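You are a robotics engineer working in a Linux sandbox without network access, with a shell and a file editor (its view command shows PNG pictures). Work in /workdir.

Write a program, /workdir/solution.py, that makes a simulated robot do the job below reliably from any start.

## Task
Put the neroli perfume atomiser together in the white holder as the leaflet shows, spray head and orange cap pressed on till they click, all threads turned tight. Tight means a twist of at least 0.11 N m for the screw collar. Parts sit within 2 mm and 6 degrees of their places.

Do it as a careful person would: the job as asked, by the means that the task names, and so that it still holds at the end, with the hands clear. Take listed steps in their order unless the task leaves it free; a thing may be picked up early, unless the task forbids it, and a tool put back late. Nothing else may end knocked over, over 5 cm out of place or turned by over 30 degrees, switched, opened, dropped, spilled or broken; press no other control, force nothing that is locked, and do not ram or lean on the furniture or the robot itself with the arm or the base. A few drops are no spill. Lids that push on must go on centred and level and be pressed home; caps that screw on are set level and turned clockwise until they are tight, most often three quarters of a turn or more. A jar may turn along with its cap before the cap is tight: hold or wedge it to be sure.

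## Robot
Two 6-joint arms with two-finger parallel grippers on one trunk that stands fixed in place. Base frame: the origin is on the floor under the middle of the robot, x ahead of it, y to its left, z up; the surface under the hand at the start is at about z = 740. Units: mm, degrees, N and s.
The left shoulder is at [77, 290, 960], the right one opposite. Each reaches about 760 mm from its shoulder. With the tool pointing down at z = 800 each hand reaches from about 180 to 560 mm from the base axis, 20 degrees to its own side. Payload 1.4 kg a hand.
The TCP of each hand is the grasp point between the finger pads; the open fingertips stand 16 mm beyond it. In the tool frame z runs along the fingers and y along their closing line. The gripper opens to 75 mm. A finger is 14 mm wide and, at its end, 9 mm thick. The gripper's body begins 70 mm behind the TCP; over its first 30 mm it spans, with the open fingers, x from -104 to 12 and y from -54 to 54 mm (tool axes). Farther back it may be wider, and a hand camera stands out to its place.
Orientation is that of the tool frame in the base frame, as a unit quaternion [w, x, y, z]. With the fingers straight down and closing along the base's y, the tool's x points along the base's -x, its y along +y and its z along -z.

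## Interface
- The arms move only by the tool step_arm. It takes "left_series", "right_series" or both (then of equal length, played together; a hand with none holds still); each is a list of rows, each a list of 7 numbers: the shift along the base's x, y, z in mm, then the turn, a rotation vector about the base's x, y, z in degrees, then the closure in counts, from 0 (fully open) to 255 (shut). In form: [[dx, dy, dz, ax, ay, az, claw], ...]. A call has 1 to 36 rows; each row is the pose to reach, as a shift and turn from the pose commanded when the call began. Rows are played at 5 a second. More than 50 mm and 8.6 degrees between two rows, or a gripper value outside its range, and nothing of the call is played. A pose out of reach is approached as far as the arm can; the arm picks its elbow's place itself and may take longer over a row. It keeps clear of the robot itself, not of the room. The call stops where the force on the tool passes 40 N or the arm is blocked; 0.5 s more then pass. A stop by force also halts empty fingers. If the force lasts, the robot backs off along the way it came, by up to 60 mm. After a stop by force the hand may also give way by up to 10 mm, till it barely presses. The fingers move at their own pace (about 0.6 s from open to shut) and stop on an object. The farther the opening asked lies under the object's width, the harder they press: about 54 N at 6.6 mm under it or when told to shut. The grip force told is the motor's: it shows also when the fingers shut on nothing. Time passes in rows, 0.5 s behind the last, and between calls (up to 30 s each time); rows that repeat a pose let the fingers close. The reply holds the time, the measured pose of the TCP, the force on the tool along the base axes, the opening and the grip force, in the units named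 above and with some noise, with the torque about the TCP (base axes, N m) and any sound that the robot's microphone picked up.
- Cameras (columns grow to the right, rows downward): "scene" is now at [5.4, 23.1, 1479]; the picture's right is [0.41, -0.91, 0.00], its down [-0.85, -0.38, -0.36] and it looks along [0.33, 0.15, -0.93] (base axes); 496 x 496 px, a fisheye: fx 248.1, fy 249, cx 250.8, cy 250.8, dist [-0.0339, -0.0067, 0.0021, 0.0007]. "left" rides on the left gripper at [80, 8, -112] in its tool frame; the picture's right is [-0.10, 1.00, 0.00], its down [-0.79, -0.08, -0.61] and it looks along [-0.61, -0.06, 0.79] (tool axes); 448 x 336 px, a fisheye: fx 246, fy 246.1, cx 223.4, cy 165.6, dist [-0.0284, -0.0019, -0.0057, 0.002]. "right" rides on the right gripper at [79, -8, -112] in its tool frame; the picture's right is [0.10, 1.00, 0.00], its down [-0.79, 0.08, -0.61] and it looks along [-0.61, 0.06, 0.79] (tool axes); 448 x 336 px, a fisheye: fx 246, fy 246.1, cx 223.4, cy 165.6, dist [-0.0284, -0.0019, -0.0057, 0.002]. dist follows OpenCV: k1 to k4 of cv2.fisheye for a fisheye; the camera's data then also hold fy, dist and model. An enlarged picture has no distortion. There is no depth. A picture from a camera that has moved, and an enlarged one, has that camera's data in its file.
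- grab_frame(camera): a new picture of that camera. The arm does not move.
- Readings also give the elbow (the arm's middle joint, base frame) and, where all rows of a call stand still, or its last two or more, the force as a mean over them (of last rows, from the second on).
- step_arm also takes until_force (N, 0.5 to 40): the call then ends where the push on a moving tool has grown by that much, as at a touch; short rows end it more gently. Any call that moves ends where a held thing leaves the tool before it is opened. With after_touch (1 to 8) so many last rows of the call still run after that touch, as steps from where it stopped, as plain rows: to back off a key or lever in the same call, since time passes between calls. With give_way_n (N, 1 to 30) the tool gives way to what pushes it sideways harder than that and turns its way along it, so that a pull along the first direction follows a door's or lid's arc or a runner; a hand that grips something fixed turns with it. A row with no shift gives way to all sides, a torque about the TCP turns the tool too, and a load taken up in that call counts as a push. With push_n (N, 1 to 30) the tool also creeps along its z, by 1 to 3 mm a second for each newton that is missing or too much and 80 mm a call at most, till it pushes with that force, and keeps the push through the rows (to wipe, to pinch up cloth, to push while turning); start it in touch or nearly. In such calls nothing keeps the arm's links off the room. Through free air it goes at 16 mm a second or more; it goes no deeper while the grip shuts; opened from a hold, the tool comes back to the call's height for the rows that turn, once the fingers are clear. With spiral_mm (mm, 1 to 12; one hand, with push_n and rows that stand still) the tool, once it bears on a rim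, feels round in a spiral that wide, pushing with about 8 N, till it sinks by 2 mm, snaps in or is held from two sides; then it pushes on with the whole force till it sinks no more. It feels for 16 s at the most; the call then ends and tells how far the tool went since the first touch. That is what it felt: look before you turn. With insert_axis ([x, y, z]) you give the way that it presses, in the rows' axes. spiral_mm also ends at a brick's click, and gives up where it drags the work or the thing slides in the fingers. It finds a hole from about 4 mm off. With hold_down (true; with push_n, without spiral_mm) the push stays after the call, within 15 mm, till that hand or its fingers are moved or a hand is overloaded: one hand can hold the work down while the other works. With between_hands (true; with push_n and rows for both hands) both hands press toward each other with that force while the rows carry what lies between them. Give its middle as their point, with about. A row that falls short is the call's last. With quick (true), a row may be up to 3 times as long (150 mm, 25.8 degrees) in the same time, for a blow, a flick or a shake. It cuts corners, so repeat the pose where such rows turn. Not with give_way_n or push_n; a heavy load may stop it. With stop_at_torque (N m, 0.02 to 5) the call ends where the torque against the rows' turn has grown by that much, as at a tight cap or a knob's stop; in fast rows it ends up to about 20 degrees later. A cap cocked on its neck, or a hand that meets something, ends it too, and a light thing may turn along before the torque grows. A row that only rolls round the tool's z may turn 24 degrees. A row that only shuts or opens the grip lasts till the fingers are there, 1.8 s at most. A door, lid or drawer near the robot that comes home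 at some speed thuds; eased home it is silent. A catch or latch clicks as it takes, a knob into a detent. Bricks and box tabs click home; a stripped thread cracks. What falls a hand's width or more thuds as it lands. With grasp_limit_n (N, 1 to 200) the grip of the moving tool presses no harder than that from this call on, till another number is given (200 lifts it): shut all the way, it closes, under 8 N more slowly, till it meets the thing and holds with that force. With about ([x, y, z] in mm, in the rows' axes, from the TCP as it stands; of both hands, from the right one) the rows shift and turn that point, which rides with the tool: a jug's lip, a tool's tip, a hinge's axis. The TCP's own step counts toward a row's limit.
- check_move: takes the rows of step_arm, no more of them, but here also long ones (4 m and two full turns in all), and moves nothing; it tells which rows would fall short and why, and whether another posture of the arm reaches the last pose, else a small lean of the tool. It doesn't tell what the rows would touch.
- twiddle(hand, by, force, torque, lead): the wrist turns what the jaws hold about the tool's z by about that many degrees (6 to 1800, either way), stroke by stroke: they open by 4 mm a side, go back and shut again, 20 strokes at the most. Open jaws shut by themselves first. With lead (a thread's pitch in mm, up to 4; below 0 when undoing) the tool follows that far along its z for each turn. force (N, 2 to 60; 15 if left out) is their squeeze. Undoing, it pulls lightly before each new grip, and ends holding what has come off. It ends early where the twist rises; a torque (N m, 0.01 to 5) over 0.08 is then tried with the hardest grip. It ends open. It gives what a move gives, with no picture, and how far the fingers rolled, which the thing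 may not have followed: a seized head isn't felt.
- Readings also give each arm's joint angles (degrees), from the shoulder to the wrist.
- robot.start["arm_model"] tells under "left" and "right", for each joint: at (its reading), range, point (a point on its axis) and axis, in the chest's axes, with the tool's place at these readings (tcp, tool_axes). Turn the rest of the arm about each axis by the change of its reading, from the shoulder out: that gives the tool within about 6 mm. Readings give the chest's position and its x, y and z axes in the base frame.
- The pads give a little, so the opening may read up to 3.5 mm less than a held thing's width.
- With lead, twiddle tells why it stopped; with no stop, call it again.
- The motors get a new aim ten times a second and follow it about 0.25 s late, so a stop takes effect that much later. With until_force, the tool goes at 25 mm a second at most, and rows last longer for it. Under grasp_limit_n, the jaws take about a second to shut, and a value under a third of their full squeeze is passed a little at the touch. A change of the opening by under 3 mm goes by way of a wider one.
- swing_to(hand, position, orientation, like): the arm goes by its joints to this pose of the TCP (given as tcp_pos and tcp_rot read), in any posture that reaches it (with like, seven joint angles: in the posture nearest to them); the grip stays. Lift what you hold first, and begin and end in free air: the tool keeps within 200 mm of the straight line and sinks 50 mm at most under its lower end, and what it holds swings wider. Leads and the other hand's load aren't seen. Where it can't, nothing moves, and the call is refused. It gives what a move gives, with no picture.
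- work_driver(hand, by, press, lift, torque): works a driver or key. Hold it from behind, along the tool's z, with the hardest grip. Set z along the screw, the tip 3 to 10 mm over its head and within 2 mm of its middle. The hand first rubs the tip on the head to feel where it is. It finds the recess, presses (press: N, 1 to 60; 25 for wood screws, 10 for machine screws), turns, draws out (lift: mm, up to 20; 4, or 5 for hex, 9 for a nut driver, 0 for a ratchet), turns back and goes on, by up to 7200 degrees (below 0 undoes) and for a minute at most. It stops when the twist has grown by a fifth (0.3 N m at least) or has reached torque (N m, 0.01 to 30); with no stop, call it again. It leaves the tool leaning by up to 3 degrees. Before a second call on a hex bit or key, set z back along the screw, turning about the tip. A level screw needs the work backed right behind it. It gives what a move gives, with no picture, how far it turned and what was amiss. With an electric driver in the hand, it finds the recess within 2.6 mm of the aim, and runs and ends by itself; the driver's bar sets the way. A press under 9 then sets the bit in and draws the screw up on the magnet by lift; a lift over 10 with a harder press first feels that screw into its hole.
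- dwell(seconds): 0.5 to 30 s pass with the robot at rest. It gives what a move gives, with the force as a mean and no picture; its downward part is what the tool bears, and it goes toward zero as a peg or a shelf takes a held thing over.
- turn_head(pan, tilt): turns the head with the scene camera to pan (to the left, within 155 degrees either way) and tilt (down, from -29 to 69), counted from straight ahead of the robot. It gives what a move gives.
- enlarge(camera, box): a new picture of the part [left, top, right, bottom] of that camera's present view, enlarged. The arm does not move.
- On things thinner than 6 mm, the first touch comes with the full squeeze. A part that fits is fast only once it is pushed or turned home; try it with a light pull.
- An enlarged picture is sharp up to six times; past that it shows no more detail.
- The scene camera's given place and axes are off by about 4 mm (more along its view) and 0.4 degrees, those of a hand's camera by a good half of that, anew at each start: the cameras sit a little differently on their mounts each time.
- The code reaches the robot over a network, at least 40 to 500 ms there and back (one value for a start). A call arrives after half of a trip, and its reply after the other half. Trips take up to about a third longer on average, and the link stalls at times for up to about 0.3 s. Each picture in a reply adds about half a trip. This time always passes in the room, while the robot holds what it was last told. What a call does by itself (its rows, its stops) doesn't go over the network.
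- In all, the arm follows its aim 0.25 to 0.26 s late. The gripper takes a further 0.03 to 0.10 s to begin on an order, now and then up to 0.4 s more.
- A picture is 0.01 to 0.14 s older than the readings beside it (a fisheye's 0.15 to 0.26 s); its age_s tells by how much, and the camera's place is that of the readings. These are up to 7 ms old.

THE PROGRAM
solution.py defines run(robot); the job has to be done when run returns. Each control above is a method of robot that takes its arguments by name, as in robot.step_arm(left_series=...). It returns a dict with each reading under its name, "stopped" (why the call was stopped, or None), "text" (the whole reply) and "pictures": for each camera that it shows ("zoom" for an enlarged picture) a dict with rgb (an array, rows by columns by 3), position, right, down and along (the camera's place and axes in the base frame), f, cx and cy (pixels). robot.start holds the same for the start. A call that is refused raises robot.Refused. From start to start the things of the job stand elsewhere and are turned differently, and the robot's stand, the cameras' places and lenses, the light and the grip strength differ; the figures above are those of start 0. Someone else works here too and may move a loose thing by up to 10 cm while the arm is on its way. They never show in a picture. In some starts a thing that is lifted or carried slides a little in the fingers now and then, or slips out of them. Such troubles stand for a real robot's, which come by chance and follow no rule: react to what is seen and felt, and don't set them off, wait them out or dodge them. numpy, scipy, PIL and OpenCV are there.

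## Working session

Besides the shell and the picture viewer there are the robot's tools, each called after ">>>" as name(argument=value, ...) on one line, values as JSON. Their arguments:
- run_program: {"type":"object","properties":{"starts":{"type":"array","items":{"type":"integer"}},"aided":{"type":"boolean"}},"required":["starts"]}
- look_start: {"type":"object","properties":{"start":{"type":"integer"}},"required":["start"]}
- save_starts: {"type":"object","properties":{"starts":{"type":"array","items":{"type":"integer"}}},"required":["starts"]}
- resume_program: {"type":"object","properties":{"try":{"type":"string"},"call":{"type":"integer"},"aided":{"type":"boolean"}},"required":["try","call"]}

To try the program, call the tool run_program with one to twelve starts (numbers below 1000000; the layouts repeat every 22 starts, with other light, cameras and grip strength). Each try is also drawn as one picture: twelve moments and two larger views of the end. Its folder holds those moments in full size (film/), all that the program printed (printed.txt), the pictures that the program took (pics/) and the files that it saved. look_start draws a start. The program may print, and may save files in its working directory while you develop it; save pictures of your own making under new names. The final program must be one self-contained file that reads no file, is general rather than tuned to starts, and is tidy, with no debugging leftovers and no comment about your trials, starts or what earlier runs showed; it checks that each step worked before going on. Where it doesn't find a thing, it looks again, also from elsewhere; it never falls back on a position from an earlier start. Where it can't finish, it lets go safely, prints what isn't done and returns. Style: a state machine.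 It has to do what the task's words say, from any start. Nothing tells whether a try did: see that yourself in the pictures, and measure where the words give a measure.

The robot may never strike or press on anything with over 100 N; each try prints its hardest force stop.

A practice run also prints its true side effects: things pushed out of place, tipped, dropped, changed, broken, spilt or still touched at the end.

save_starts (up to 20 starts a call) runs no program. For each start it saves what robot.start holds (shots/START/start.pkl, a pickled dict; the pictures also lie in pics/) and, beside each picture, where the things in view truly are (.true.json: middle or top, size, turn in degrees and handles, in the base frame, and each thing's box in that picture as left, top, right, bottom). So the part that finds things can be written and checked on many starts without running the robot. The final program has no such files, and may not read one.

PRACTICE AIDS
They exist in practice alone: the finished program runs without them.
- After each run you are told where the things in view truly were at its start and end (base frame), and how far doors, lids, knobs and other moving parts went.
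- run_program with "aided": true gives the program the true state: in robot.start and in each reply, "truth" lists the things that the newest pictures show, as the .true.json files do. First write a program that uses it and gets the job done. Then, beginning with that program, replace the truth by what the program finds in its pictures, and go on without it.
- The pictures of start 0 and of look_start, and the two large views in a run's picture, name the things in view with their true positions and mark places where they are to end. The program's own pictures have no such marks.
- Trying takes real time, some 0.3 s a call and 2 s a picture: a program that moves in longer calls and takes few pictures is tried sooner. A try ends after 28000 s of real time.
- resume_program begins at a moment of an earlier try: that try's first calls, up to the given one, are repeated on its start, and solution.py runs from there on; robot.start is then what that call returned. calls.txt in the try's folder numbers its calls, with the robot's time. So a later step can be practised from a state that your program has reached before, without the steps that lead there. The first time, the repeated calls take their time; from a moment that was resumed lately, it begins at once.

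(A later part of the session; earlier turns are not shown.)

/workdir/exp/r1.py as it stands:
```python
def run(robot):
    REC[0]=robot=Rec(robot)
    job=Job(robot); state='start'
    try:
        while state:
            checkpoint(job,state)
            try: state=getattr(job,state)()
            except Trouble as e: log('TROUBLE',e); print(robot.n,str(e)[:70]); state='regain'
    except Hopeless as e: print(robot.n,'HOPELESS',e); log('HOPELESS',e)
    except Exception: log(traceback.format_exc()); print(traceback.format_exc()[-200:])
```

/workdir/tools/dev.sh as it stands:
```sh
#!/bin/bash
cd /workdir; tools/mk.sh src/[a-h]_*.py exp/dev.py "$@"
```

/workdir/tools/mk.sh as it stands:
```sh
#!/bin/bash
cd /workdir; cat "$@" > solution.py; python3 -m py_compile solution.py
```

```bash
cd /workdir && cat src/g_plan.py exp/dev.py tools/lg.sh
```

```text
# ---------------------------------------------------------------- choosing a hand and a grip

LEANS = (0, 8, 15, 22, 29, 35, 40, 45, 51)
BACKWARD_LEANS = (-38, -33, -26, -14)
CARRY_Z = 868.0
SPARE = 8.0

# A grip on a part: the hand's yaw from where the part faces, its lean, and whether it takes only the part's upper side.
Grip = collections.namedtuple("Grip", "yaw lean shallow")
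# A hand takes the part with a grip and, with a yaw and a lean, fits it or else sets it down on a spot of the table.
Plan = collections.namedtuple("Plan", "cost hand grip yaw lean spot")


def tips_level(axes):
    """How high the lowest point of the fingertips is over the TCP."""
    return min((axes @ (x, 0, FINGER_TIP_Z))[2] for x in (FINGER_NEAR_X, FINGER_LEVELS[0][1]))


def tool_on(part, place, yaw, lean):
    """The tool's pose that grips the upright part at this place."""
    axes = hand_axes(yaw, lean)
    pad = axes @ (1 + max(lean, 0) / 30, 0, FINGER_TIP_Z - part.pad_depth)
    return pose(place[:3, 3] + (-pad[0], -pad[1], part.tip_height - tips_level(axes)), axes)


def tool_for(part, place, grip):
    """The tool's pose for this grip on the part, however that lies."""
    if stands(place):
        return tool_on(part, place, facing(place) + grip.yaw, grip.lean)
    axes = hand_axes(facing(place) + grip.yaw, grip.lean)
    point = carry(place, Z * part.hold) - axes[:, 2] * (FINGER_TIP_Z - part.pad_depth)
    point += axes[:, 1] * (axes[:, 1] @ (carry(place, part.middle) - point))
    low, high = part.levels(place)
    point[2] = max(point[2], low + 3.5 - tips_level(axes), grip.shallow * (high - 13 - tips_level(axes)))
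    return pose(point, axes)


def grip_widths(part, place, tool):
    """The least and the greatest width at which these fingers may stop on the part."""
    line = place[:3, :3].T @ tool[:3, 1]
    along = int(np.abs(line).argmax())
    widest = (2 * part.half_size[0], 2 * part.half_size[1], np.ptp(part.span))[along]
    if part.period or along == 2:
        return widest, widest
    return part.grip_width, part.grip_width if stands(place) else widest


class Clearance:
    """How high things stand around each spot of the table, within a few margins."""

    MARGINS = (2, 6, 12, 22)

    def __init__(self, others, places):
        heights = others.copy()
        for thing, place in places.items():
            for block in blocks_of(thing):
                points = carry(place, block)
                mask = cv2.fillConvexPoly(np.zeros(heights.shape, np.uint8), cv2.convexHull(cell_of(points)[:, ::-1].astype(np.int32)), 1)
                heights = np.maximum(heights, mask * np.float32(points[:, 2].max()))
        self.maps = np.array([cv2.dilate(heights, disc(margin / CELL)) for margin in self.MARGINS])

    def gaps(self, points):
        """For each margin, the least height of these points over what is below them."""
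        cells = cell_of(points)
        return (points[:, 2] - self.maps[:, cells[:, 0], cells[:, 1]]).min(axis=1)

    def cost(self, tool, width):
        """A price for how near the hand comes to things; the farther from the TCP, the less sure is a point's height."""
        points = hand_points(round(width))
        placed = carry(tool, points) - 0.04 * np.outer(np.hypot(points[:, 0], points[:, 2]), Z)
        return float(np.array([100, 15, 4, 0.7]) @ (self.gaps(placed) < 1.5))

    def hidden_share(self, eye, points):
        """The share of the points that things on the table hide from the eye."""
        rays = points[:, None] + (eye - points)[:, None] * np.linspace(0.04, 0.9, 30)[None, :, None]
        cells = cell_of(rays)
        return float((rays[..., 2] < self.maps[0][cells[..., 0], cells[..., 1]] - 1).any(axis=1).mean())


def posture_cost(side, tools):
    room = min(posture(side, tool)[2] for tool in tools)
    return 60 / room if room > 3 else 100 - room


def view_pose(side, tool):
    """A pose back along the fingers from this one, at carrying height; it leans less if the arm needs that."""
    upward = turn_vector(turn_between(tool[:3, 2], -Z))
    turned = [about(tool[:3, 3], turn(share * upward)) @ tool for share in (0, 0.25, 0.5, 0.75)]
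    views = [view @ pose(Z * max(CARRY_Z + 20 - view[2, 3], 40) / view[2, 2]) for view in turned]
    return max(views, key=lambda view: min(posture(side, view)[2], 14))


def set_down_pose(part, held, yaw, lean, spot):
    """The tool's pose in which the part, held like this, touches the table at the spot."""
    return part.resting(hand_axes(yaw, lean) @ held[:3, :3], spot) @ inverse(held)


def pitch_of(held, lean):
    """By how much more a hand must lean to hold the part upright; None if it holds the part by its ends."""
    axis = hand_axes(0, lean) @ held[:3, 2]
    return None if abs(axis[1]) > 0.7 else np.degrees(np.arctan2(axis[0], axis[2]))


class Planner:
    """Chooses how to bring a part to the work: at once, or by way of a spot where it is set down a better way."""

    DETOUR = 6.0

    def __init__(self, hands, part, places, others, spots):
        self.hands, self.part, self.holder = hands, part, places[HOLDER]
        rest = {thing: place for thing, place in places.items() if thing is not part}
        self.on_table = Clearance(others, rest)
        self.at_work = Clearance(others, {thing: place for thing, place in rest.items() if thing not in PARTS[:PARTS.index(part)]})
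        away = np.linalg.norm(spots - self.holder[:2, 3], axis=1)
        cells = cell_of(spots)
        crowded = cv2.dilate(self.on_table.maps[-1], disc(20 / CELL))[cells[:, 0], cells[:, 1]] > TABLE_Z + 1
        self.spots = spots[(away > 100) & (away < 330) & ~crowded]

    @staticmethod
    def cost(hand, tool, width, clearance, lift, seen=None):
        """The price of a pose of the hand, from which it must be able to rise by lift and to see some points."""
        askew = wrap(heading(tool[:3, 1]) - 90 - heading(tool[:3, 3] - arm_base(hand.side)))
        if abs(askew) > 120:
            return 1000.0
        cost = posture_cost(hand.side, [tool, raised(tool, max(lift, CARRY_Z - tool[2, 3]))]) + (askew / 70) ** 2
        if cost < 100:
            gaps = (gap_between(tool, shunned) for shunned in hand.shunned)
            cost += sum(6 * np.exp(-(angle / 20) ** 2) for distance, angle in gaps if distance < 190)
            cost += clearance.cost(tool, width + 2 * SPARE)
            if seen is not None:
                cost += 8 * clearance.hidden_share(carry(raised(tool, 15), hand.mount[:3, 3]), seen)
        return cost

    def picks(self, place, leans, step=12, clearance=None):
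        """For each hand, lean and kind of grip on the part, the cheapest grip: its cost, hand, grip, tool and width."""
        part = self.part
        if lies(place):
            kinds = [(0,), (180,)] + ([(90, 270)] if np.ptp(part.span) < 55 else [])
        else:
            kinds = [(90, 270), (0, 180)] if part.period else [range(0, 360, step)]
        seen = carry(place, part.corners() * (0.9, 0.9, 0) + Z * (part.span[1] / 3 if stands(place) else part.hold))
        depths = (False, True) if lies(place) and part is FLASK else (False,)
        for hand, lean, yaws, shallow in itertools.product(self.hands, leans, kinds, depths):
            options = []
            for grip in (Grip(yaw, lean, shallow) for yaw in yaws):
                tool = tool_for(part, place, grip)
                width = grip_widths(part, place, tool)[1]
                cost = self.cost(hand, tool, width, clearance or self.on_table, np.abs(part.span).max() + 15, seen)
                options.append((cost + 3 * shallow, hand, grip, tool, width))
            yield min(options, key=lambda option: option[0])

    def fit(self, hand, held, width, lean, step=12):
        """The cheapest yaw for fitting the part, held like this, and its cost."""
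        part = self.part
        yaws = range(0, 360, step)
        if part.period:
            yaws = heading(self.holder[:3, 0]) - heading(hand_axes(0, lean) @ held[:3, 0]) + np.array([0, 180])
        rim = carry(self.holder, HOLDER.corners()[4:] + 2 * Z)
        options = []
        for yaw in yaws:
            axes = hand_axes(yaw, lean)
            tool = pose(self.holder[:3, 3] + Z * part.seat - axes @ held[:3, 3], axes)
            options.append((self.cost(hand, tool, width, self.at_work, part.clear - part.seat + 15, rim), yaw))
        cost, yaw = min(options)
        return cost + ((lean - 15) / 16) ** 2 + 1.2 * max(abs(lean) - 38, 0) + 4 * (part is FLASK and width < 40), yaw

    def direct(self, place, leans=LEANS + BACKWARD_LEANS[:2], step=12):
        """Plans that take the part from this place straight to the work."""
        for cost, hand, grip, tool, width in self.picks(place, leans, step):
            held = inverse(tool) @ place
            pitch = pitch_of(held, grip.lean)
            if cost < 500 and pitch is not None and -40 < grip.lean + pitch < 54:
                extra, yaw = self.fit(hand, held, width, grip.lean + pitch, step)
                yield Plan(cost + extra, hand, grip, yaw, grip.lean + pitch, None)

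    def turns(self, held, lean):
        """The leans that set the part down at rest, no less upright than it is; each with the lean that the hand may take."""
        pitch = pitch_of(held, lean)
        if pitch is None:
            return [(lean, lean)]
        aims = [aim for aim in (0, 90, -90, 180) if abs(aim) < abs(pitch) + 45 and (aim or self.part is not PUMP)]
        leans = [lean + wrap(pitch - aim) for aim in aims]
        return [(exact, np.clip(exact, -34, 50)) for exact in leans if -47 < exact < 63]

    def remainder(self, place):
        """Roughly what the job will still cost with the part at rest like this."""
        if stands(place) or self.part is PUMP:
            leans = (15, 29) if stands(place) else (-38, 51)
            return min((plan.cost for plan in self.direct(place, leans, 36)), default=1000)
        costs = [cost for cost, _, grip, tool, _ in self.picks(place, (-33, 45, 51), 36)
                 if any(abs(exact - grip.lean) > 45 for exact, _ in self.turns(inverse(tool) @ place, grip.lean))]
        return min(costs, default=1000) + (self.DETOUR + 6) * (1 if lies(place) else 2)

    def set_downs(self, hand, held, width, lean):
        """For some yaws of a hand that leans so, the cheapest spot: its cost, the yaw and the spot."""
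        base = arm_base(hand.side)[:2]
        spots = [spot for spot in self.spots if 220 < np.linalg.norm(spot - base) < 520]
        for askew in range(-100, 101, 25):
            options = []
            for spot in spots:
                yaw = heading(spot - base) + askew
                cost = self.cost(hand, set_down_pose(self.part, held, yaw, lean, spot), width, self.on_table, 60)
                options.append((cost + np.linalg.norm(spot - self.holder[:2, 3]) / 150, yaw, spot))
            yield from sorted(options, key=lambda option: option[0])[:2]

    def detours(self, place):
        """Plans that set the part down on the table first."""
        openings = []
        for cost, hand, grip, tool, width in self.picks(place, (0, 15, 29, 40, 45, 51) + BACKWARD_LEANS):
            held = inverse(tool) @ place
            for exact, lean in self.turns(held, grip.lean):
                tilt = angle_between(hand_axes(0, exact) @ held[:3, 2], Z)
                cost_so_far = cost + abs(exact - lean) / 4 + (lean / 40) ** 2
                openings.append((cost_so_far + tilt / 7, cost_so_far, hand, grip, held, width, exact, lean, round(tilt / 90)))
        openings.sort(key=lambda opening: opening[0])
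        tried = collections.Counter()
        for _, cost, hand, grip, held, width, exact, lean, quarter_turns in openings:
            tried[quarter_turns] += 1
            if tried[quarter_turns] <= 3:
                for extra, yaw, spot in self.set_downs(hand, held, width, lean):
                    if extra < 100:
                        rest = self.part.resting(hand_axes(yaw, exact) @ held[:3, :3], spot)
                        yield Plan(cost + extra + self.DETOUR + self.remainder(rest), hand, grip, yaw, lean, spot)

    def best(self, place):
        """The cheapest plan for the part at this place, on the table or on the work."""
        if stands(place) and np.linalg.norm((place - self.holder)[:2, 3]) < 8:
            plans = [Plan(cost + ((grip.lean - 15) / 16) ** 2, hand, grip, facing(place) + grip.yaw, grip.lean, None)
                     for cost, hand, grip, _, _ in self.picks(place, LEANS, clearance=self.at_work)]
        else:
            plans = list(self.direct(place))
            if min((plan.cost for plan in plans), default=1000) > 2 * self.DETOUR:
                plans += self.detours(place)
        return min(plans, key=lambda plan: plan.cost, default=None)

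    def view_of_work(self, hand):
        """A pose from which the hand's camera has the holder well in view."""
        rim = carry(self.holder, HOLDER.corners()[4:] + 2 * Z)
        tools = [tool_on(COLLAR, raised(self.holder, 60), yaw, lean) for yaw in range(0, 360, 12) for lean in (15, 29, 40)]
        return view_pose(hand.side, min(tools, key=lambda tool: self.cost(hand, tool, 59, self.at_work, 60, rim)))

    def search_pose(self, hand, target, askew):
        """A pose high over the table from which the hand's camera looks aslant at the target."""
        base = arm_base(hand.side)
        yaw = heading(target - base) + askew
        place = np.r_[target[:2], CARRY_Z + 60] - turn(Z * yaw) @ (120, 0, 0)
        tools = [pose(place + share * (base - place) * (1, 1, 0), hand_axes(yaw, 15)) for share in np.arange(0, 0.6, 0.05)]
        return max(tools, key=lambda tool: min(posture(hand.side, tool)[2], 20))


def stroke_yaws(hand, place, lean, first, clearance):
    """The yaws, clockwise from the first, through which the hand can turn the collar."""
    yaws = []
    for yaw in first - np.arange(0, 151, 5):
        tool = tool_on(COLLAR, place, yaw, lean)
        if posture(hand.side, hand.reading_at(tool))[2] < 14 or clearance.cost(tool, 40) > 10:
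            break
        yaws.append(yaw)
    return yaws


def plan_strokes(hand, place, clearance):
    """The lean and the yaws of a long stroke for screwing the collar."""
    bearing = heading(place[:3, 3] - arm_base(hand.side))
    options = [(lean, stroke_yaws(hand, place, lean, bearing + first, clearance))
               for lean in LEANS[1:-1] for first in (75, 60, 45, 30, 15, 0)]
    return max(options, key=lambda option: len(option[1]) - option[0] / 3)


# ======================= dev overlay (never in the final program)
import pickle, io, time, traceback, os
np.set_printoptions(precision=1,suppress=True,linewidth=200)
_LOG=[None]; T0=time.time()
def log(*a):
    if _LOG[0] is None: _LOG[0]=open('log.txt','w')
    print(*a,file=_LOG[0],flush=True)
class Rec:
    def __init__(s,robot,n=0):
        s.r=robot; s.start=robot.start; s.Refused=robot.Refused; s.n=n; s.f=open('rec.pkl','wb'); s.tag=None; s.truth={}
        s.put('start',{},robot.start)
    def put(s,name,kw,r):
        d={k:v for k,v in r.items() if k!='pictures'}
        d['pictures']={c:{k:v for k,v in p.items() if k!='rgb'} for c,p in r.get('pictures',{}).items()}
        for t in r.get('truth',[]) or []: s.truth[t['name']]=t
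        pickle.dump(dict(n=s.n,name=name,kw=kw,r=d,tag=s.tag),s.f); s.f.flush()
        if name in('step_arm','twiddle','dwell'):
            for h in('left','right'):
                if h+'_series' in kw or kw.get('hand')==h:
                    rows=kw.get(h+'_series',[[]]); o={k:v for k,v in kw.items() if 'series' not in k}
                    extra=[l for l in r['text'].split('\n') if not l.startswith(('left_','right_','chest','clock','head pan')) and 'joints allow' not in l and 'stops so far' not in l]
                    log(f"  {s.n} {h[0]} {len(rows)}x{np.array(rows[-1])} {o or ''} -> {np.array(r[h+'_tcp_pos'])} F{np.array(r[h+'_contact_force'])} T{r[h+'_torque']} w{r[h+'_width']} g{r[h+'_grip_force']}",*extra)
    def __getattr__(s,name):
        def f(**kw):
            s.n+=1
            r=getattr(s.r,name)(**kw); s.put(name,kw,r); return r
        return f
REC=[None]
def overlay(P,shape,frame,blockers,text,name):
    im=(255*(P.rgb/255.)**0.7).astype(np.uint8); sc=1.5
    im=cv2.resize(im,None,fx=sc,fy=sc,interpolation=cv2.INTER_CUBIC)
    for u,v in visible_edges(P,shape,frame,blockers,spacing=5)[1]: cv2.circle(im,(int(((u+.5)*sc-.5)*16),int(((v+.5)*sc-.5)*16)),14,(0,255,0),-1,cv2.LINE_AA,4)
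    if P.width==448: im=im[::-1,::-1].copy()
    cv2.putText(im,text,(3,20),0,.7,(255,255,0),2,cv2.LINE_AA)
    k=0
    while os.path.exists(f'ov_{REC[0].n:03d}_{k}.jpg'): k+=1
    cv2.imwrite(f'ov_{REC[0].n:03d}_{k}.jpg',im[:,:,::-1])
_best_fit=best_fit
def best_fit(picture,thing,frame,spread,window,blockers,*a,**k):
    fit=_best_fit(picture,thing,frame,spread,window,blockers,*a,**k)
    d=twist_of(inverse(frame)@fit.frame)
    log(f'  {REC[0].n} fit {thing.name} s={fit.support:.2f} n={fit.count} d={d} sig={np.sqrt(np.diag(spread))} f={picture.focal[0]:.0f} dist={np.linalg.norm(frame[:3,3]):.0f}')
    overlay(picture,thing.shape,fit.frame,blockers,f'{REC[0].n} {thing.name} {fit.support:.2f}',thing.name)
    with open('fits.pkl','ab') as f: _Pk(f).dump(dict(n=REC[0].n,thing=thing.name,frame=frame,fit=fit.frame,support=fit.support,spread=spread,window=window,tag=REC[0].tag,
        pic=dict(rgb=picture.rgb.astype(np.uint8),position=picture.pose[:3,3],right=picture.pose[:3,0],down=picture.pose[:3,1],along=picture.pose[:3,2],f=picture.focal[0],cx=picture.centre[0],cy=picture.centre[1]),blockers=blockers))
    return fit
def _names():
    d={}
    for k,v in globals().items():
        if isinstance(v,Thing): d[id(v)]=k; d[id(v.shape)]=k+'.shape'
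        elif isinstance(v,type) and v.__module__==Thing.__module__: d[id(v)]=k
    for s in(-1,1): d[id(FINGER_SOLIDS[s])]=f'FINGER_SOLIDS[{s}]'
    d[id(REC[0])]='REC[0]'
    return d
class _Pk(pickle.Pickler):
    def __init__(s,f): super().__init__(f); s.names=_names()
    def persistent_id(s,o): return s.names.get(id(o))
class _Un(pickle.Unpickler):
    def persistent_load(s,p): return eval(p,globals())
def checkpoint(job,state):
    import gzip
    log(f'== {REC[0].n} {state} {job.part.name if job.todo else 0} t={time.time()-T0:.0f}'); REC[0].tag=state
    with gzip.open(f'ck_{REC[0].n:03d}_{state}.pk','wb',1) as f: _Pk(f).dump(job)
def restore(path):
    import gzip
    return _Un(gzip.open(path,'rb')).load()
NAMES={FLASK:'neroli flask',PUMP:'spray pump',COLLAR:'screw collar',HEAD:'spray head',CAP:'perfume overcap',STAND:'pump holder'}
_locate=locate
def locate(picture,thing,middle,known,*a,**k):
    place,worth=_locate(picture,thing,middle,known,*a,**k)
    t=REC[0].truth.get(NAMES.get(thing))
    log(f'  {REC[0].n} locate {thing.name} at {middle[:2]} ->',None if place is None else (place[:2,3],round(heading(place[:3,0]))),f'{worth:.2f}',t and (t['centre'],t['yaw'],t['tilt']))
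    with open('locs.pkl','ab') as f: _Pk(f).dump(dict(n=REC[0].n,thing=thing,middle=middle,known=known,place=place,worth=worth,truth=t,args=a,
        pic=dict(rgb=picture.rgb.astype(np.uint8),position=picture.pose[:3,3],right=picture.pose[:3,0],down=picture.pose[:3,1],along=picture.pose[:3,2],f=picture.focal[0],cx=picture.centre[0],cy=picture.centre[1])))
    return place,worth
#!/bin/bash
# lg.sh run [from] [to] : compact log
d=$(ls -d /workdir/runs/$1* | head -1)
awk -v a=${2:-0} -v b=${3:-99999} '{ if ($1 ~ /^[0-9]+$/) n=$1; else if ($1=="==") n=$2; if (n>=a && n<=b) print }' $d/log.txt | sed -E "s/np.float64\(([-0-9.]{1,6})[0-9]*\)/\1/g; s/ +/ /g; s/\[ /[/g; s/ \]/]/g; s/'until_force'/uf/; s/; the commanded pose is now the measured one//; s/([0-9]\.[0-9]{2})[0-9]+/\1/g"
```

```bash
cd /workdir && tools/dev.sh exp/r1.py && tools/py -c "import solution; print('ok')" && wc -l solution.py
```

```text
ok
1932 solution.py
```

>>> run_program(starts=[2,7,9,10,14,15,16,17,18,19], aided=true)

```text
start 2: the program ran to its end; ended at 934 s after 609 calls; force stops 0; side effects: none; picture: runs/016_start2/film.png
truly, at the start (base frame, mm): neroli flask middle [508.0, -250.0, 780.0], turned 170.0 degrees; screw collar middle [691.0, -45.0, 748.0], turned -154.0 degrees; spray head middle [429.0, -113.0, 747.0], turned 67.0 degrees; perfume overcap middle [393.0, -193.0, 761.0], turned -158.0 degrees; red lipstick refill middle [486.0, 146.0, 779.0], turned -90.0 degrees; orange lipstick refill middle [486.0, 194.0, 779.0], turned -90.0 degrees; pink lipstick refill middle [534.0, 146.0, 779.0], turned -90.0 degrees; refill holder middle [510.0, 170.0, 754.0], turned -90.0 degrees; purple lipstick refill middle [534.0, 194.0, 779.0], turned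 -90.0 degrees; cream header sign middle [630.0, 140.0, 795.0], turned -90.0 degrees; pump holder middle [604.0, -110.0, 781.0], turned -77.0 degrees; slotted sign holder middle [630.0, 140.0, 749.0], turned -90.0 degrees
truly, at the end (base frame, mm): neroli flask middle [520.0, -125.0, 788.0], turned 90.0 degrees; screw collar middle [520.0, -125.0, 826.0], turned -140.0 degrees; spray head middle [521.0, -125.0, 849.0], turned 93.0 degrees; perfume overcap middle [520.0, -125.0, 842.0], turned -110.0 degrees; black tester stand middle [520.0, 490.0, 753.0], turned -90.0 degrees; orange lipstick refill middle [486.0, 194.0, 779.0], turned -90.0 degrees; red lipstick refill middle [486.0, 146.0, 779.0], turned -90.0 degrees
95 the fingers didn't close on the pump
181 the fingers met something beside the collar
210 the fingers met something beside the collar
241 the fingers met something beside the collar
271 the fingers met something beside the collar
302 the fingers met something beside the collar
541 the orange cap isn't where it was seen

start 7: the program ran to its end; ended at 487 s after 327 calls; force stops 0; side effects: none; picture: runs/016_start7/film.png
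truly, at the start (base frame, mm): neroli flask middle [505.0, -353.0, 780.0], turned 6.0 degrees; screw collar middle [391.0, -218.0, 748.0], turned 80.0 degrees; spray head middle [294.0, -433.0, 747.0], turned 177.0 degrees; perfume overcap middle [387.0, -543.0, 761.0], turned -9.0 degrees; pump holder middle [547.0, -223.0, 781.0], turned -142.0 degrees; red lipstick refill middle [588.0, -99.0, 779.0], turned -135.0 degrees; orange lipstick refill middle [622.0, -65.0, 779.0], turned -135.0 degrees; pink lipstick refill middle [622.0, -133.0, 779.0], turned -135.0 degrees; refill holder middle [622.0, -99.0, 754.0], turned -135.0 degrees; purple lipstick refill middle [656.0, -99.0, 779.0], turned -135.0 degrees
truly, at the end (base frame, mm): neroli flask middle [421.0, -315.0, 788.0], turned 44.0 degrees; screw collar middle [421.0, -315.0, 826.0], turned 70.0 degrees; spray head middle [421.0, -315.0, 849.0], turned -123.0 degrees; perfume overcap middle [421.0, -315.0, 842.0], turned 27.0 degrees; supply carton middle [198.0, -813.0, 785.0], turned -131.0 degrees

start 9: the program ran to its end; ended at 543 s after 372 calls; force stops 0; side effects: none; picture: runs/016_start9/film.png
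truly, at the start (base frame, mm): neroli flask middle [567.0, -279.0, 780.0], turned -76.0 degrees; screw collar middle [500.0, -425.0, 748.0], turned 45.0 degrees; spray head middle [332.0, -253.0, 747.0], turned -12.0 degrees; perfume overcap middle [416.0, -237.0, 761.0], turned 103.0 degrees; pump holder middle [507.0, -187.0, 781.0], turned -132.0 degrees; red lipstick refill middle [588.0, -99.0, 779.0], turned -135.0 degrees; orange lipstick refill middle [622.0, -65.0, 779.0], turned -135.0 degrees; pink lipstick refill middle [622.0, -133.0, 779.0], turned -135.0 degrees; refill holder middle [622.0, -99.0, 754.0], turned -135.0 degrees; purple lipstick refill middle [656.0, -99.0, 779.0], turned -135.0 degrees; cream header sign middle [686.0, -205.0, 795.0], turned -135.0 degrees
truly, at the end (base frame, mm): neroli flask middle [421.0, -315.0, 788.0], turned -136.0 degrees; screw collar middle [421.0, -315.0, 826.0], turned 57.0 degrees; spray head middle [421.0, -315.0, 849.0], turned -34.0 degrees; perfume overcap middle [421.0, -315.0, 842.0], turned 43.0 degrees; supply carton middle [198.0, -813.0, 785.0], turned -131.0 degrees

start 10: the program ran to its end; ended at 1009 s after 723 calls; force stops 0; side effects: none; picture: runs/016_start10/film.png
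truly, at the start (base frame, mm): neroli flask middle [389.0, -157.0, 780.0], turned 65.0 degrees; spray pump middle [507.0, -256.0, 797.0], turned -170.0 degrees; screw collar middle [442.0, -362.0, 748.0], turned -27.0 degrees; spray head middle [358.0, -240.0, 747.0], turned 53.0 degrees; perfume overcap middle [340.0, -556.0, 761.0], turned 86.0 degrees; pump holder middle [507.0, -256.0, 781.0], turned -170.0 degrees; red lipstick refill middle [588.0, -99.0, 779.0], turned -135.0 degrees; orange lipstick refill middle [622.0, -65.0, 779.0], turned -135.0 degrees; pink lipstick refill middle [622.0, -133.0, 779.0], turned -135.0 degrees; refill holder middle [622.0, -99.0, 754.0], turned -135.0 degrees; leaflet middle [590.0, -582.0, 873.0], turned -149.0 degrees; purple lipstick refill middle [656.0, -99.0, 779.0], turned -135.0 degrees
truly, at the end (base frame, mm): neroli flask middle [421.0, -315.0, 788.0], turned 45.0 degrees; screw collar middle [421.0, -315.0, 826.0], turned 21.0 degrees; spray head middle [421.0, -316.0, 849.0], turned 34.0 degrees; perfume overcap middle [421.0, -315.0, 842.0], turned -45.0 degrees; supply carton middle [198.0, -813.0, 785.0], turned -131.0 degrees
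315 the orange cap slipped in the fingers
368 the fingers met something beside the orange cap

start 14: the program ran to its end; ended at 750 s after 476 calls; force stops 0; side effects: none; picture: runs/016_start14/film.png
truly, at the start (base frame, mm): neroli flask middle [471.0, -157.0, 780.0], turned 43.0 degrees; spray pump middle [527.0, -194.0, 797.0], turned -131.0 degrees; screw collar middle [404.0, -412.0, 748.0], turned 46.0 degrees; spray head middle [496.0, -317.0, 747.0], turned 75.0 degrees; perfume overcap middle [551.0, -290.0, 761.0], turned 103.0 degrees; pump holder middle [527.0, -194.0, 781.0], turned -131.0 degrees; leaflet middle [667.0, -452.0, 873.0], turned -134.0 degrees
truly, at the end (base frame, mm): neroli flask middle [456.0, -280.0, 788.0], turned 44.0 degrees; spray pump middle [455.0, -279.0, 804.0], turned -138.0 degrees; screw collar middle [456.0, -280.0, 826.0], turned 77.0 degrees; perfume overcap middle [456.0, -280.0, 842.0], turned 21.0 degrees; supply carton middle [233.0, -778.0, 785.0], turned -131.0 degrees
269 the spray head isn't seen in the fingers

start 15: the program ran to its end; ended at 581 s after 399 calls; force stops 0; side effects: none; picture: runs/016_start15/film.png
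truly, at the start (base frame, mm): neroli flask middle [570.0, 7.0, 780.0], turned 35.0 degrees; spray pump middle [513.0, 84.0, 797.0], turned -98.0 degrees; screw collar middle [449.0, -155.0, 748.0], turned -73.0 degrees; spray head middle [546.0, -220.0, 747.0], turned 30.0 degrees; perfume overcap middle [605.0, -64.0, 761.0], turned -16.0 degrees; orange lipstick refill middle [436.0, 294.0, 779.0], turned -90.0 degrees; red lipstick refill middle [436.0, 246.0, 779.0], turned -90.0 degrees; purple lipstick refill middle [484.0, 294.0, 779.0], turned -90.0 degrees; refill holder middle [460.0, 270.0, 754.0], turned -90.0 degrees; black tester stand middle [470.0, 590.0, 753.0], turned -90.0 degrees; pink lipstick refill middle [484.0, 246.0, 779.0], turned -90.0 degrees; pump holder middle [513.0, 84.0, 781.0], turned -98.0 degrees; cream header sign middle [580.0, 240.0, 795.0], turned -90.0 degrees; slotted sign holder middle [580.0, 240.0, 749.0], turned -90.0 degrees
truly, at the end (base frame, mm): neroli flask middle [470.0, -25.0, 788.0], turned 90.0 degrees; spray pump middle [470.0, -25.0, 804.0], turned -111.0 degrees; screw collar middle [470.0, -25.0, 826.0], turned -59.0 degrees; spray head middle [470.0, -25.0, 849.0], turned 52.0 degrees; perfume overcap middle [470.0, -25.0, 842.0], turned -3.0 degrees; red lipstick refill middle [436.0, 246.0, 779.0], turned -90.0 degrees; refill holder middle [460.0, 270.0, 754.0], turned -90.0 degrees; black tester stand middle [470.0, 590.0, 753.0], turned -90.0 degrees

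start 16: the program ran to its end; ended at 581 s after 351 calls; force stops 0; side effects: none; picture: runs/016_start16/film.png
truly, at the start (base frame, mm): neroli flask middle [425.0, -421.0, 780.0], turned 61.0 degrees; spray pump middle [477.0, -225.0, 797.0], turned -148.0 degrees; screw collar middle [279.0, -409.0, 748.0], turned -52.0 degrees; spray head middle [459.0, -369.0, 747.0], turned 54.0 degrees; perfume overcap middle [411.0, -333.0, 761.0], turned -172.0 degrees; pump holder middle [477.0, -225.0, 781.0], turned -148.0 degrees; red lipstick refill middle [553.0, -64.0, 779.0], turned -135.0 degrees; orange lipstick refill middle [587.0, -30.0, 779.0], turned -135.0 degrees; pink lipstick refill middle [587.0, -98.0, 779.0], turned -135.0 degrees; refill holder middle [587.0, -64.0, 754.0], turned -135.0 degrees; purple lipstick refill middle [621.0, -64.0, 779.0], turned -135.0 degrees; leaflet middle [602.0, -556.0, 873.0], turned -130.0 degrees; cream header sign middle [651.0, -170.0, 795.0], turned -135.0 degrees
truly, at the end (base frame, mm): neroli flask middle [385.0, -280.0, 788.0], turned 44.0 degrees; screw collar middle [385.0, -280.0, 826.0], turned 19.0 degrees; spray head middle [385.0, -280.0, 849.0], turned 67.0 degrees; perfume overcap middle [385.0, -280.0, 842.0], turned -135.0 degrees; supply carton middle [163.0, -778.0, 785.0], turned -131.0 degrees

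start 17: the program ran to its end; ended at 1157 s after 786 calls; force stops 0; side effects: header rest tipped; tester sign tipped; header rest was pushed out of place; tester sign is still touched; pump rest is still touched; picture: runs/016_start17/film.png
truly, at the start (base frame, mm): neroli flask middle [484.0, -99.0, 780.0], turned -37.0 degrees; spray pump middle [541.0, 171.0, 797.0], turned -69.0 degrees; screw collar middle [472.0, 58.0, 748.0], turned 37.0 degrees; spray head middle [574.0, 242.0, 747.0], turned 109.0 degrees; perfume overcap middle [590.0, -52.0, 761.0], turned -128.0 degrees; orange lipstick refill middle [486.0, 344.0, 779.0], turned -90.0 degrees; red lipstick refill middle [486.0, 296.0, 779.0], turned -90.0 degrees; purple lipstick refill middle [534.0, 344.0, 779.0], turned -90.0 degrees; refill holder middle [510.0, 320.0, 754.0], turned -90.0 degrees; black tester stand middle [520.0, 640.0, 753.0], turned -90.0 degrees; pink lipstick refill middle [534.0, 296.0, 779.0], turned -90.0 degrees
truly, at the end (base frame, mm): neroli flask middle [519.0, 25.0, 788.0], turned -90.0 degrees; spray pump middle [520.0, 24.0, 804.0], turned -67.0 degrees; screw collar middle [519.0, 25.0, 826.0], turned 23.0 degrees; spray head middle [574.0, 242.0, 747.0], turned 109.0 degrees; perfume overcap middle [590.0, -52.0, 761.0], turned -128.0 degrees; pump holder middle [538.0, 180.0, 781.0], turned -61.0 degrees; slotted sign holder middle [622.0, 296.0, 763.0], turned -107.0 degrees; cream header sign middle [666.0, 283.0, 753.0], turned -107.0 degrees; refill holder middle [510.0, 320.0, 754.0], turned -90.0 degrees; purple lipstick refill middle [534.0, 344.0, 779.0], turned -90.0 degrees; leaflet middle [833.0, 84.0, 873.0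], turned -86.0 degrees; black tester stand middle [520.0, 640.0, 753.0], turned -90.0 degrees
434 the spray head isn't where it was seen
464 the spray head isn't where it was seen
488 the spray head isn't where it was seen
515 the spray head isn't where it was seen
543 the spray head isn't where it was seen
568 the spray head isn't where it was seen
592 the spray head isn't where it was seen
620 the spray head isn't where it was seen
690 the spray head isn't where it was seen
692 the right hand met something on its way
694 the right hand met something on its way
696 the right hand met something on its way
731 the spray head isn't where it was seen
755 the spray head isn't where it was seen
786 the spray head isn't where it was seen
786 HOPELESS 14 tries to recover the spray head failed

start 18: the program ran to its end; ended at 623 s after 380 calls; force stops 0; side effects: none; picture: runs/016_start18/film.png
truly, at the start (base frame, mm): neroli flask middle [526.0, 20.0, 780.0], turned -88.0 degrees; spray pump middle [582.0, 103.0, 797.0], turned -79.0 degrees; screw collar middle [447.0, -110.0, 748.0], turned 172.0 degrees; spray head middle [445.0, -67.0, 747.0], turned 32.0 degrees; perfume overcap middle [487.0, -164.0, 761.0], turned 37.0 degrees; orange lipstick refill middle [436.0, 344.0, 779.0], turned -90.0 degrees; red lipstick refill middle [436.0, 296.0, 779.0], turned -90.0 degrees; purple lipstick refill middle [484.0, 344.0, 779.0], turned -90.0 degrees; refill holder middle [460.0, 320.0, 754.0], turned -90.0 degrees; pink lipstick refill middle [484.0, 296.0, 779.0], turned -90.0 degrees; black tester stand middle [470.0, 640.0, 753.0], turned -90.0 degrees; cream header sign middle [580.0, 290.0, 795.0], turned -90.0 degrees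; slotted sign holder middle [580.0, 290.0, 749.0], turned -90.0 degrees; pump holder middle [582.0, 103.0, 781.0], turned -79.0 degrees
truly, at the end (base frame, mm): neroli flask middle [470.0, 25.0, 788.0], turned -91.0 degrees; spray pump middle [471.0, 25.0, 804.0], turned -83.0 degrees; screw collar middle [470.0, 25.0, 826.0], turned 160.0 degrees; spray head middle [471.0, 26.0, 849.0], turned 8.0 degrees; perfume overcap middle [470.0, 25.0, 842.0], turned 33.0 degrees; orange lipstick refill middle [436.0, 344.0, 779.0], turned -90.0 degrees; purple lipstick refill middle [484.0, 344.0, 779.0], turned -90.0 degrees; refill holder middle [460.0, 320.0, 754.0], turned -90.0 degrees; black tester stand middle [470.0, 640.0, 753.0], turned -90.0 degrees
314 the orange cap isn't where it was seen

start 19: the program ran to its end; ended at 534 s after 301 calls; force stops 0; side effects: none; picture: runs/016_start19/film.png
truly, at the start (base frame, mm): neroli flask middle [401.0, -182.0, 780.0], turned 12.0 degrees; screw collar middle [389.0, -512.0, 748.0], turned 1.0 degrees; perfume overcap middle [400.0, -422.0, 761.0], turned -59.0 degrees; pump holder middle [592.0, -372.0, 781.0], turned -152.0 degrees; red lipstick refill middle [659.0, -99.0, 779.0], turned -135.0 degrees
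truly, at the end (base frame, mm): neroli flask middle [491.0, -315.0, 788.0], turned -135.0 degrees; spray pump middle [490.0, -315.0, 804.0], turned -141.0 degrees; screw collar middle [491.0, -315.0, 826.0], turned 44.0 degrees; spray head middle [734.0, -307.0, 747.0], turned -177.0 degrees; perfume overcap middle [400.0, -422.0, 761.0], turned -59.0 degrees; red lipstick refill middle [659.0, -99.0, 779.0], turned -135.0 degrees; orange lipstick refill middle [693.0, -65.0, 779.0], turned -135.0 degrees; pink lipstick refill middle [693.0, -133.0, 779.0], turned -135.0 degrees; refill holder middle [693.0, -99.0, 754.0], turned -135.0 degrees; purple lipstick refill middle [727.0, -99.0, 779.0], turned -135.0 degrees
257 the right hand met something on its way
260 the right hand met something on its way
262 the right hand met something on its way
264 the right hand met something on its way
281 the right hand met something on its way
283 the right hand met something on its way
285 the right hand met something on its way
287 the right hand met something on its way
289 the right hand met something on its way
291 the right hand met something on its way
293 the right hand met something on its way
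295 the right hand met something on its way
297 the right hand met something on its way
299 the right hand met something on its way
301 the right hand met something on its way
301 HOPELESS 14 tries to recover the spray head failed
```

```bash
cd /workdir; tools/lg.sh 016_start17 0 470 | grep -E "==|plan|locate|TROUBLE" | grep -vE "== [0-9]+ (grasp|carry|insert|judge|release|verify)" | cut -c1-220
```

```text
== 0 start flask t=1
 10 locate white holder at [526. 24.] -> (array([530. , 28.8]), 90) 0.82 None
== 10 survey flask t=28
 16 locate flask at [489. -92.2] -> (array([493.7, -96.5]), 143) 0.66 ([484.0, -99.0, 780.0], -37.0, 0)
 17 locate pump stand at [550. 176.] -> (array([551.2, 177.5]), 111) 0.93 None
 17 locate pump at [551.2 177.5] -> (array([551.4, 177.4]), 0) 0.86 ([541.0, 171.0, 797.0], -69.0, 0)
 18 locate collar at [478.8 62.1] -> (array([480.6, 61.9]), 0) 0.83 ([472.0, 58.0, 748.0], 37.0, 0)
 19 locate spray head at [582. 248.] -> (array([584.2, 249.2]), 0) 0.97 ([574.0, 242.0, 747.0], 109.0, 0)
 20 locate orange cap at [602.3 -48.] -> (array([600.9, -48.8]), 0) 0.91 ([590.0, -52.0, 761.0], -128.0, 0)
== 20 plan flask t=63
plan (5.08, 'right', Grip(yaw=270, lean=35, shallow=False), 0.10, 35.0, None) tilt 0.0
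== 24 approach flask t=80
== 74 survey pump t=202
 79 locate pump stand at [551.4 177.4] -> (array([551.1, 177.4]), 111) 0.93 ([541.0, 171.0, 781.0], -69.0, 0)
 79 locate pump at [551.1 177.4] -> (array([551.3, 177.2]), 0) 0.85 ([541.0, 171.0, 797.0], -69.0, 0)
 80 locate collar at [480.6 61.9] -> (array([480.7, 61.9]), 0) 0.81 ([472.0, 58.0, 748.0], 37.0, 0)
 81 locate spray head at [584.2 249.2] -> (array([584.2, 249.]), 0) 0.96 ([574.0, 242.0, 747.0], 109.0, 0)
 82 locate orange cap at [600.9 -48.8] -> (array([600.8, -48.7]), 0) 0.91 ([590.0, -52.0, 761.0], -128.0, 0)
== 82 plan pump t=223
plan (3.33, 'left', Grip(yaw=348, lean=35, shallow=False), 336, 35.0, None) tilt 0.0
== 85 approach pump t=236
== 141 survey collar t=344
 146 locate collar at [480.7 61.9] -> (array([480.6, 61.9]), 0) 0.83 ([472.0, 58.0, 748.0], 37.0, 0)
 147 locate spray head at [584.2 249.] -> (array([584.2, 249.2]), 0) 0.97 ([574.0, 242.0, 747.0], 109.0, 0)
 148 locate orange cap at [600.8 -48.7] -> (array([600.8, -48.7]), 0) 0.91 ([590.0, -52.0, 761.0], -128.0, 0)
== 148 plan collar t=359
plan (7.92, 'left', Grip(yaw=348, lean=35, shallow=False), 336, 35.0, None) tilt 0.0
== 149 approach collar t=365
== 181 back_off collar t=460
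== 197 back_off collar t=519
== 213 back_off collar t=576
== 231 back_off collar t=635
== 248 back_off collar t=681
== 262 back_off collar t=720
== 280 back_off collar t=765
== 295 back_off collar t=809
== 313 back_off collar t=858
== 336 back_off collar t=933
== 350 screw collar t=978
== 416 survey spray head t=1128
 421 locate spray head at [584.2 249.2] -> (array([584.2, 249.]), 0) 0.96 ([574.0, 242.0, 747.0], 109.0, 0)
 422 locate orange cap at [600.8 -48.7] -> (array([600.9, -48.7]), 0) 0.91 ([590.0, -52.0, 761.0], -128.0, 0)
== 422 plan spray head t=1137
plan (102.29, 'left', Grip(yaw=72, lean=29, shallow=False), 336, 29.0, None) tilt 0.0
== 423 approach spray head t=1149
TROUBLE the spray head isn't where it was seen
== 434 regain spray head t=1163
== 441 survey spray head t=1170
 447 locate orange cap at [600.9 -48.7] -> (array([600.9, -48.7]), 0) 0.91 ([590.0, -52.0, 761.0], -128.0, 0)
 452 locate spray head at [582. 248.] -> (array([584.2, 249.2]), 0) 0.97 ([574.0, 242.0, 747.0], 109.0, 0)
== 452 plan spray head t=1185
plan (102.31, 'left', Grip(yaw=72, lean=29, shallow=False), 336, 29.0, None) tilt 0.0
== 452 approach spray head t=1192
TROUBLE the spray head isn't where it was seen
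== 464 regain spray head t=1206
```

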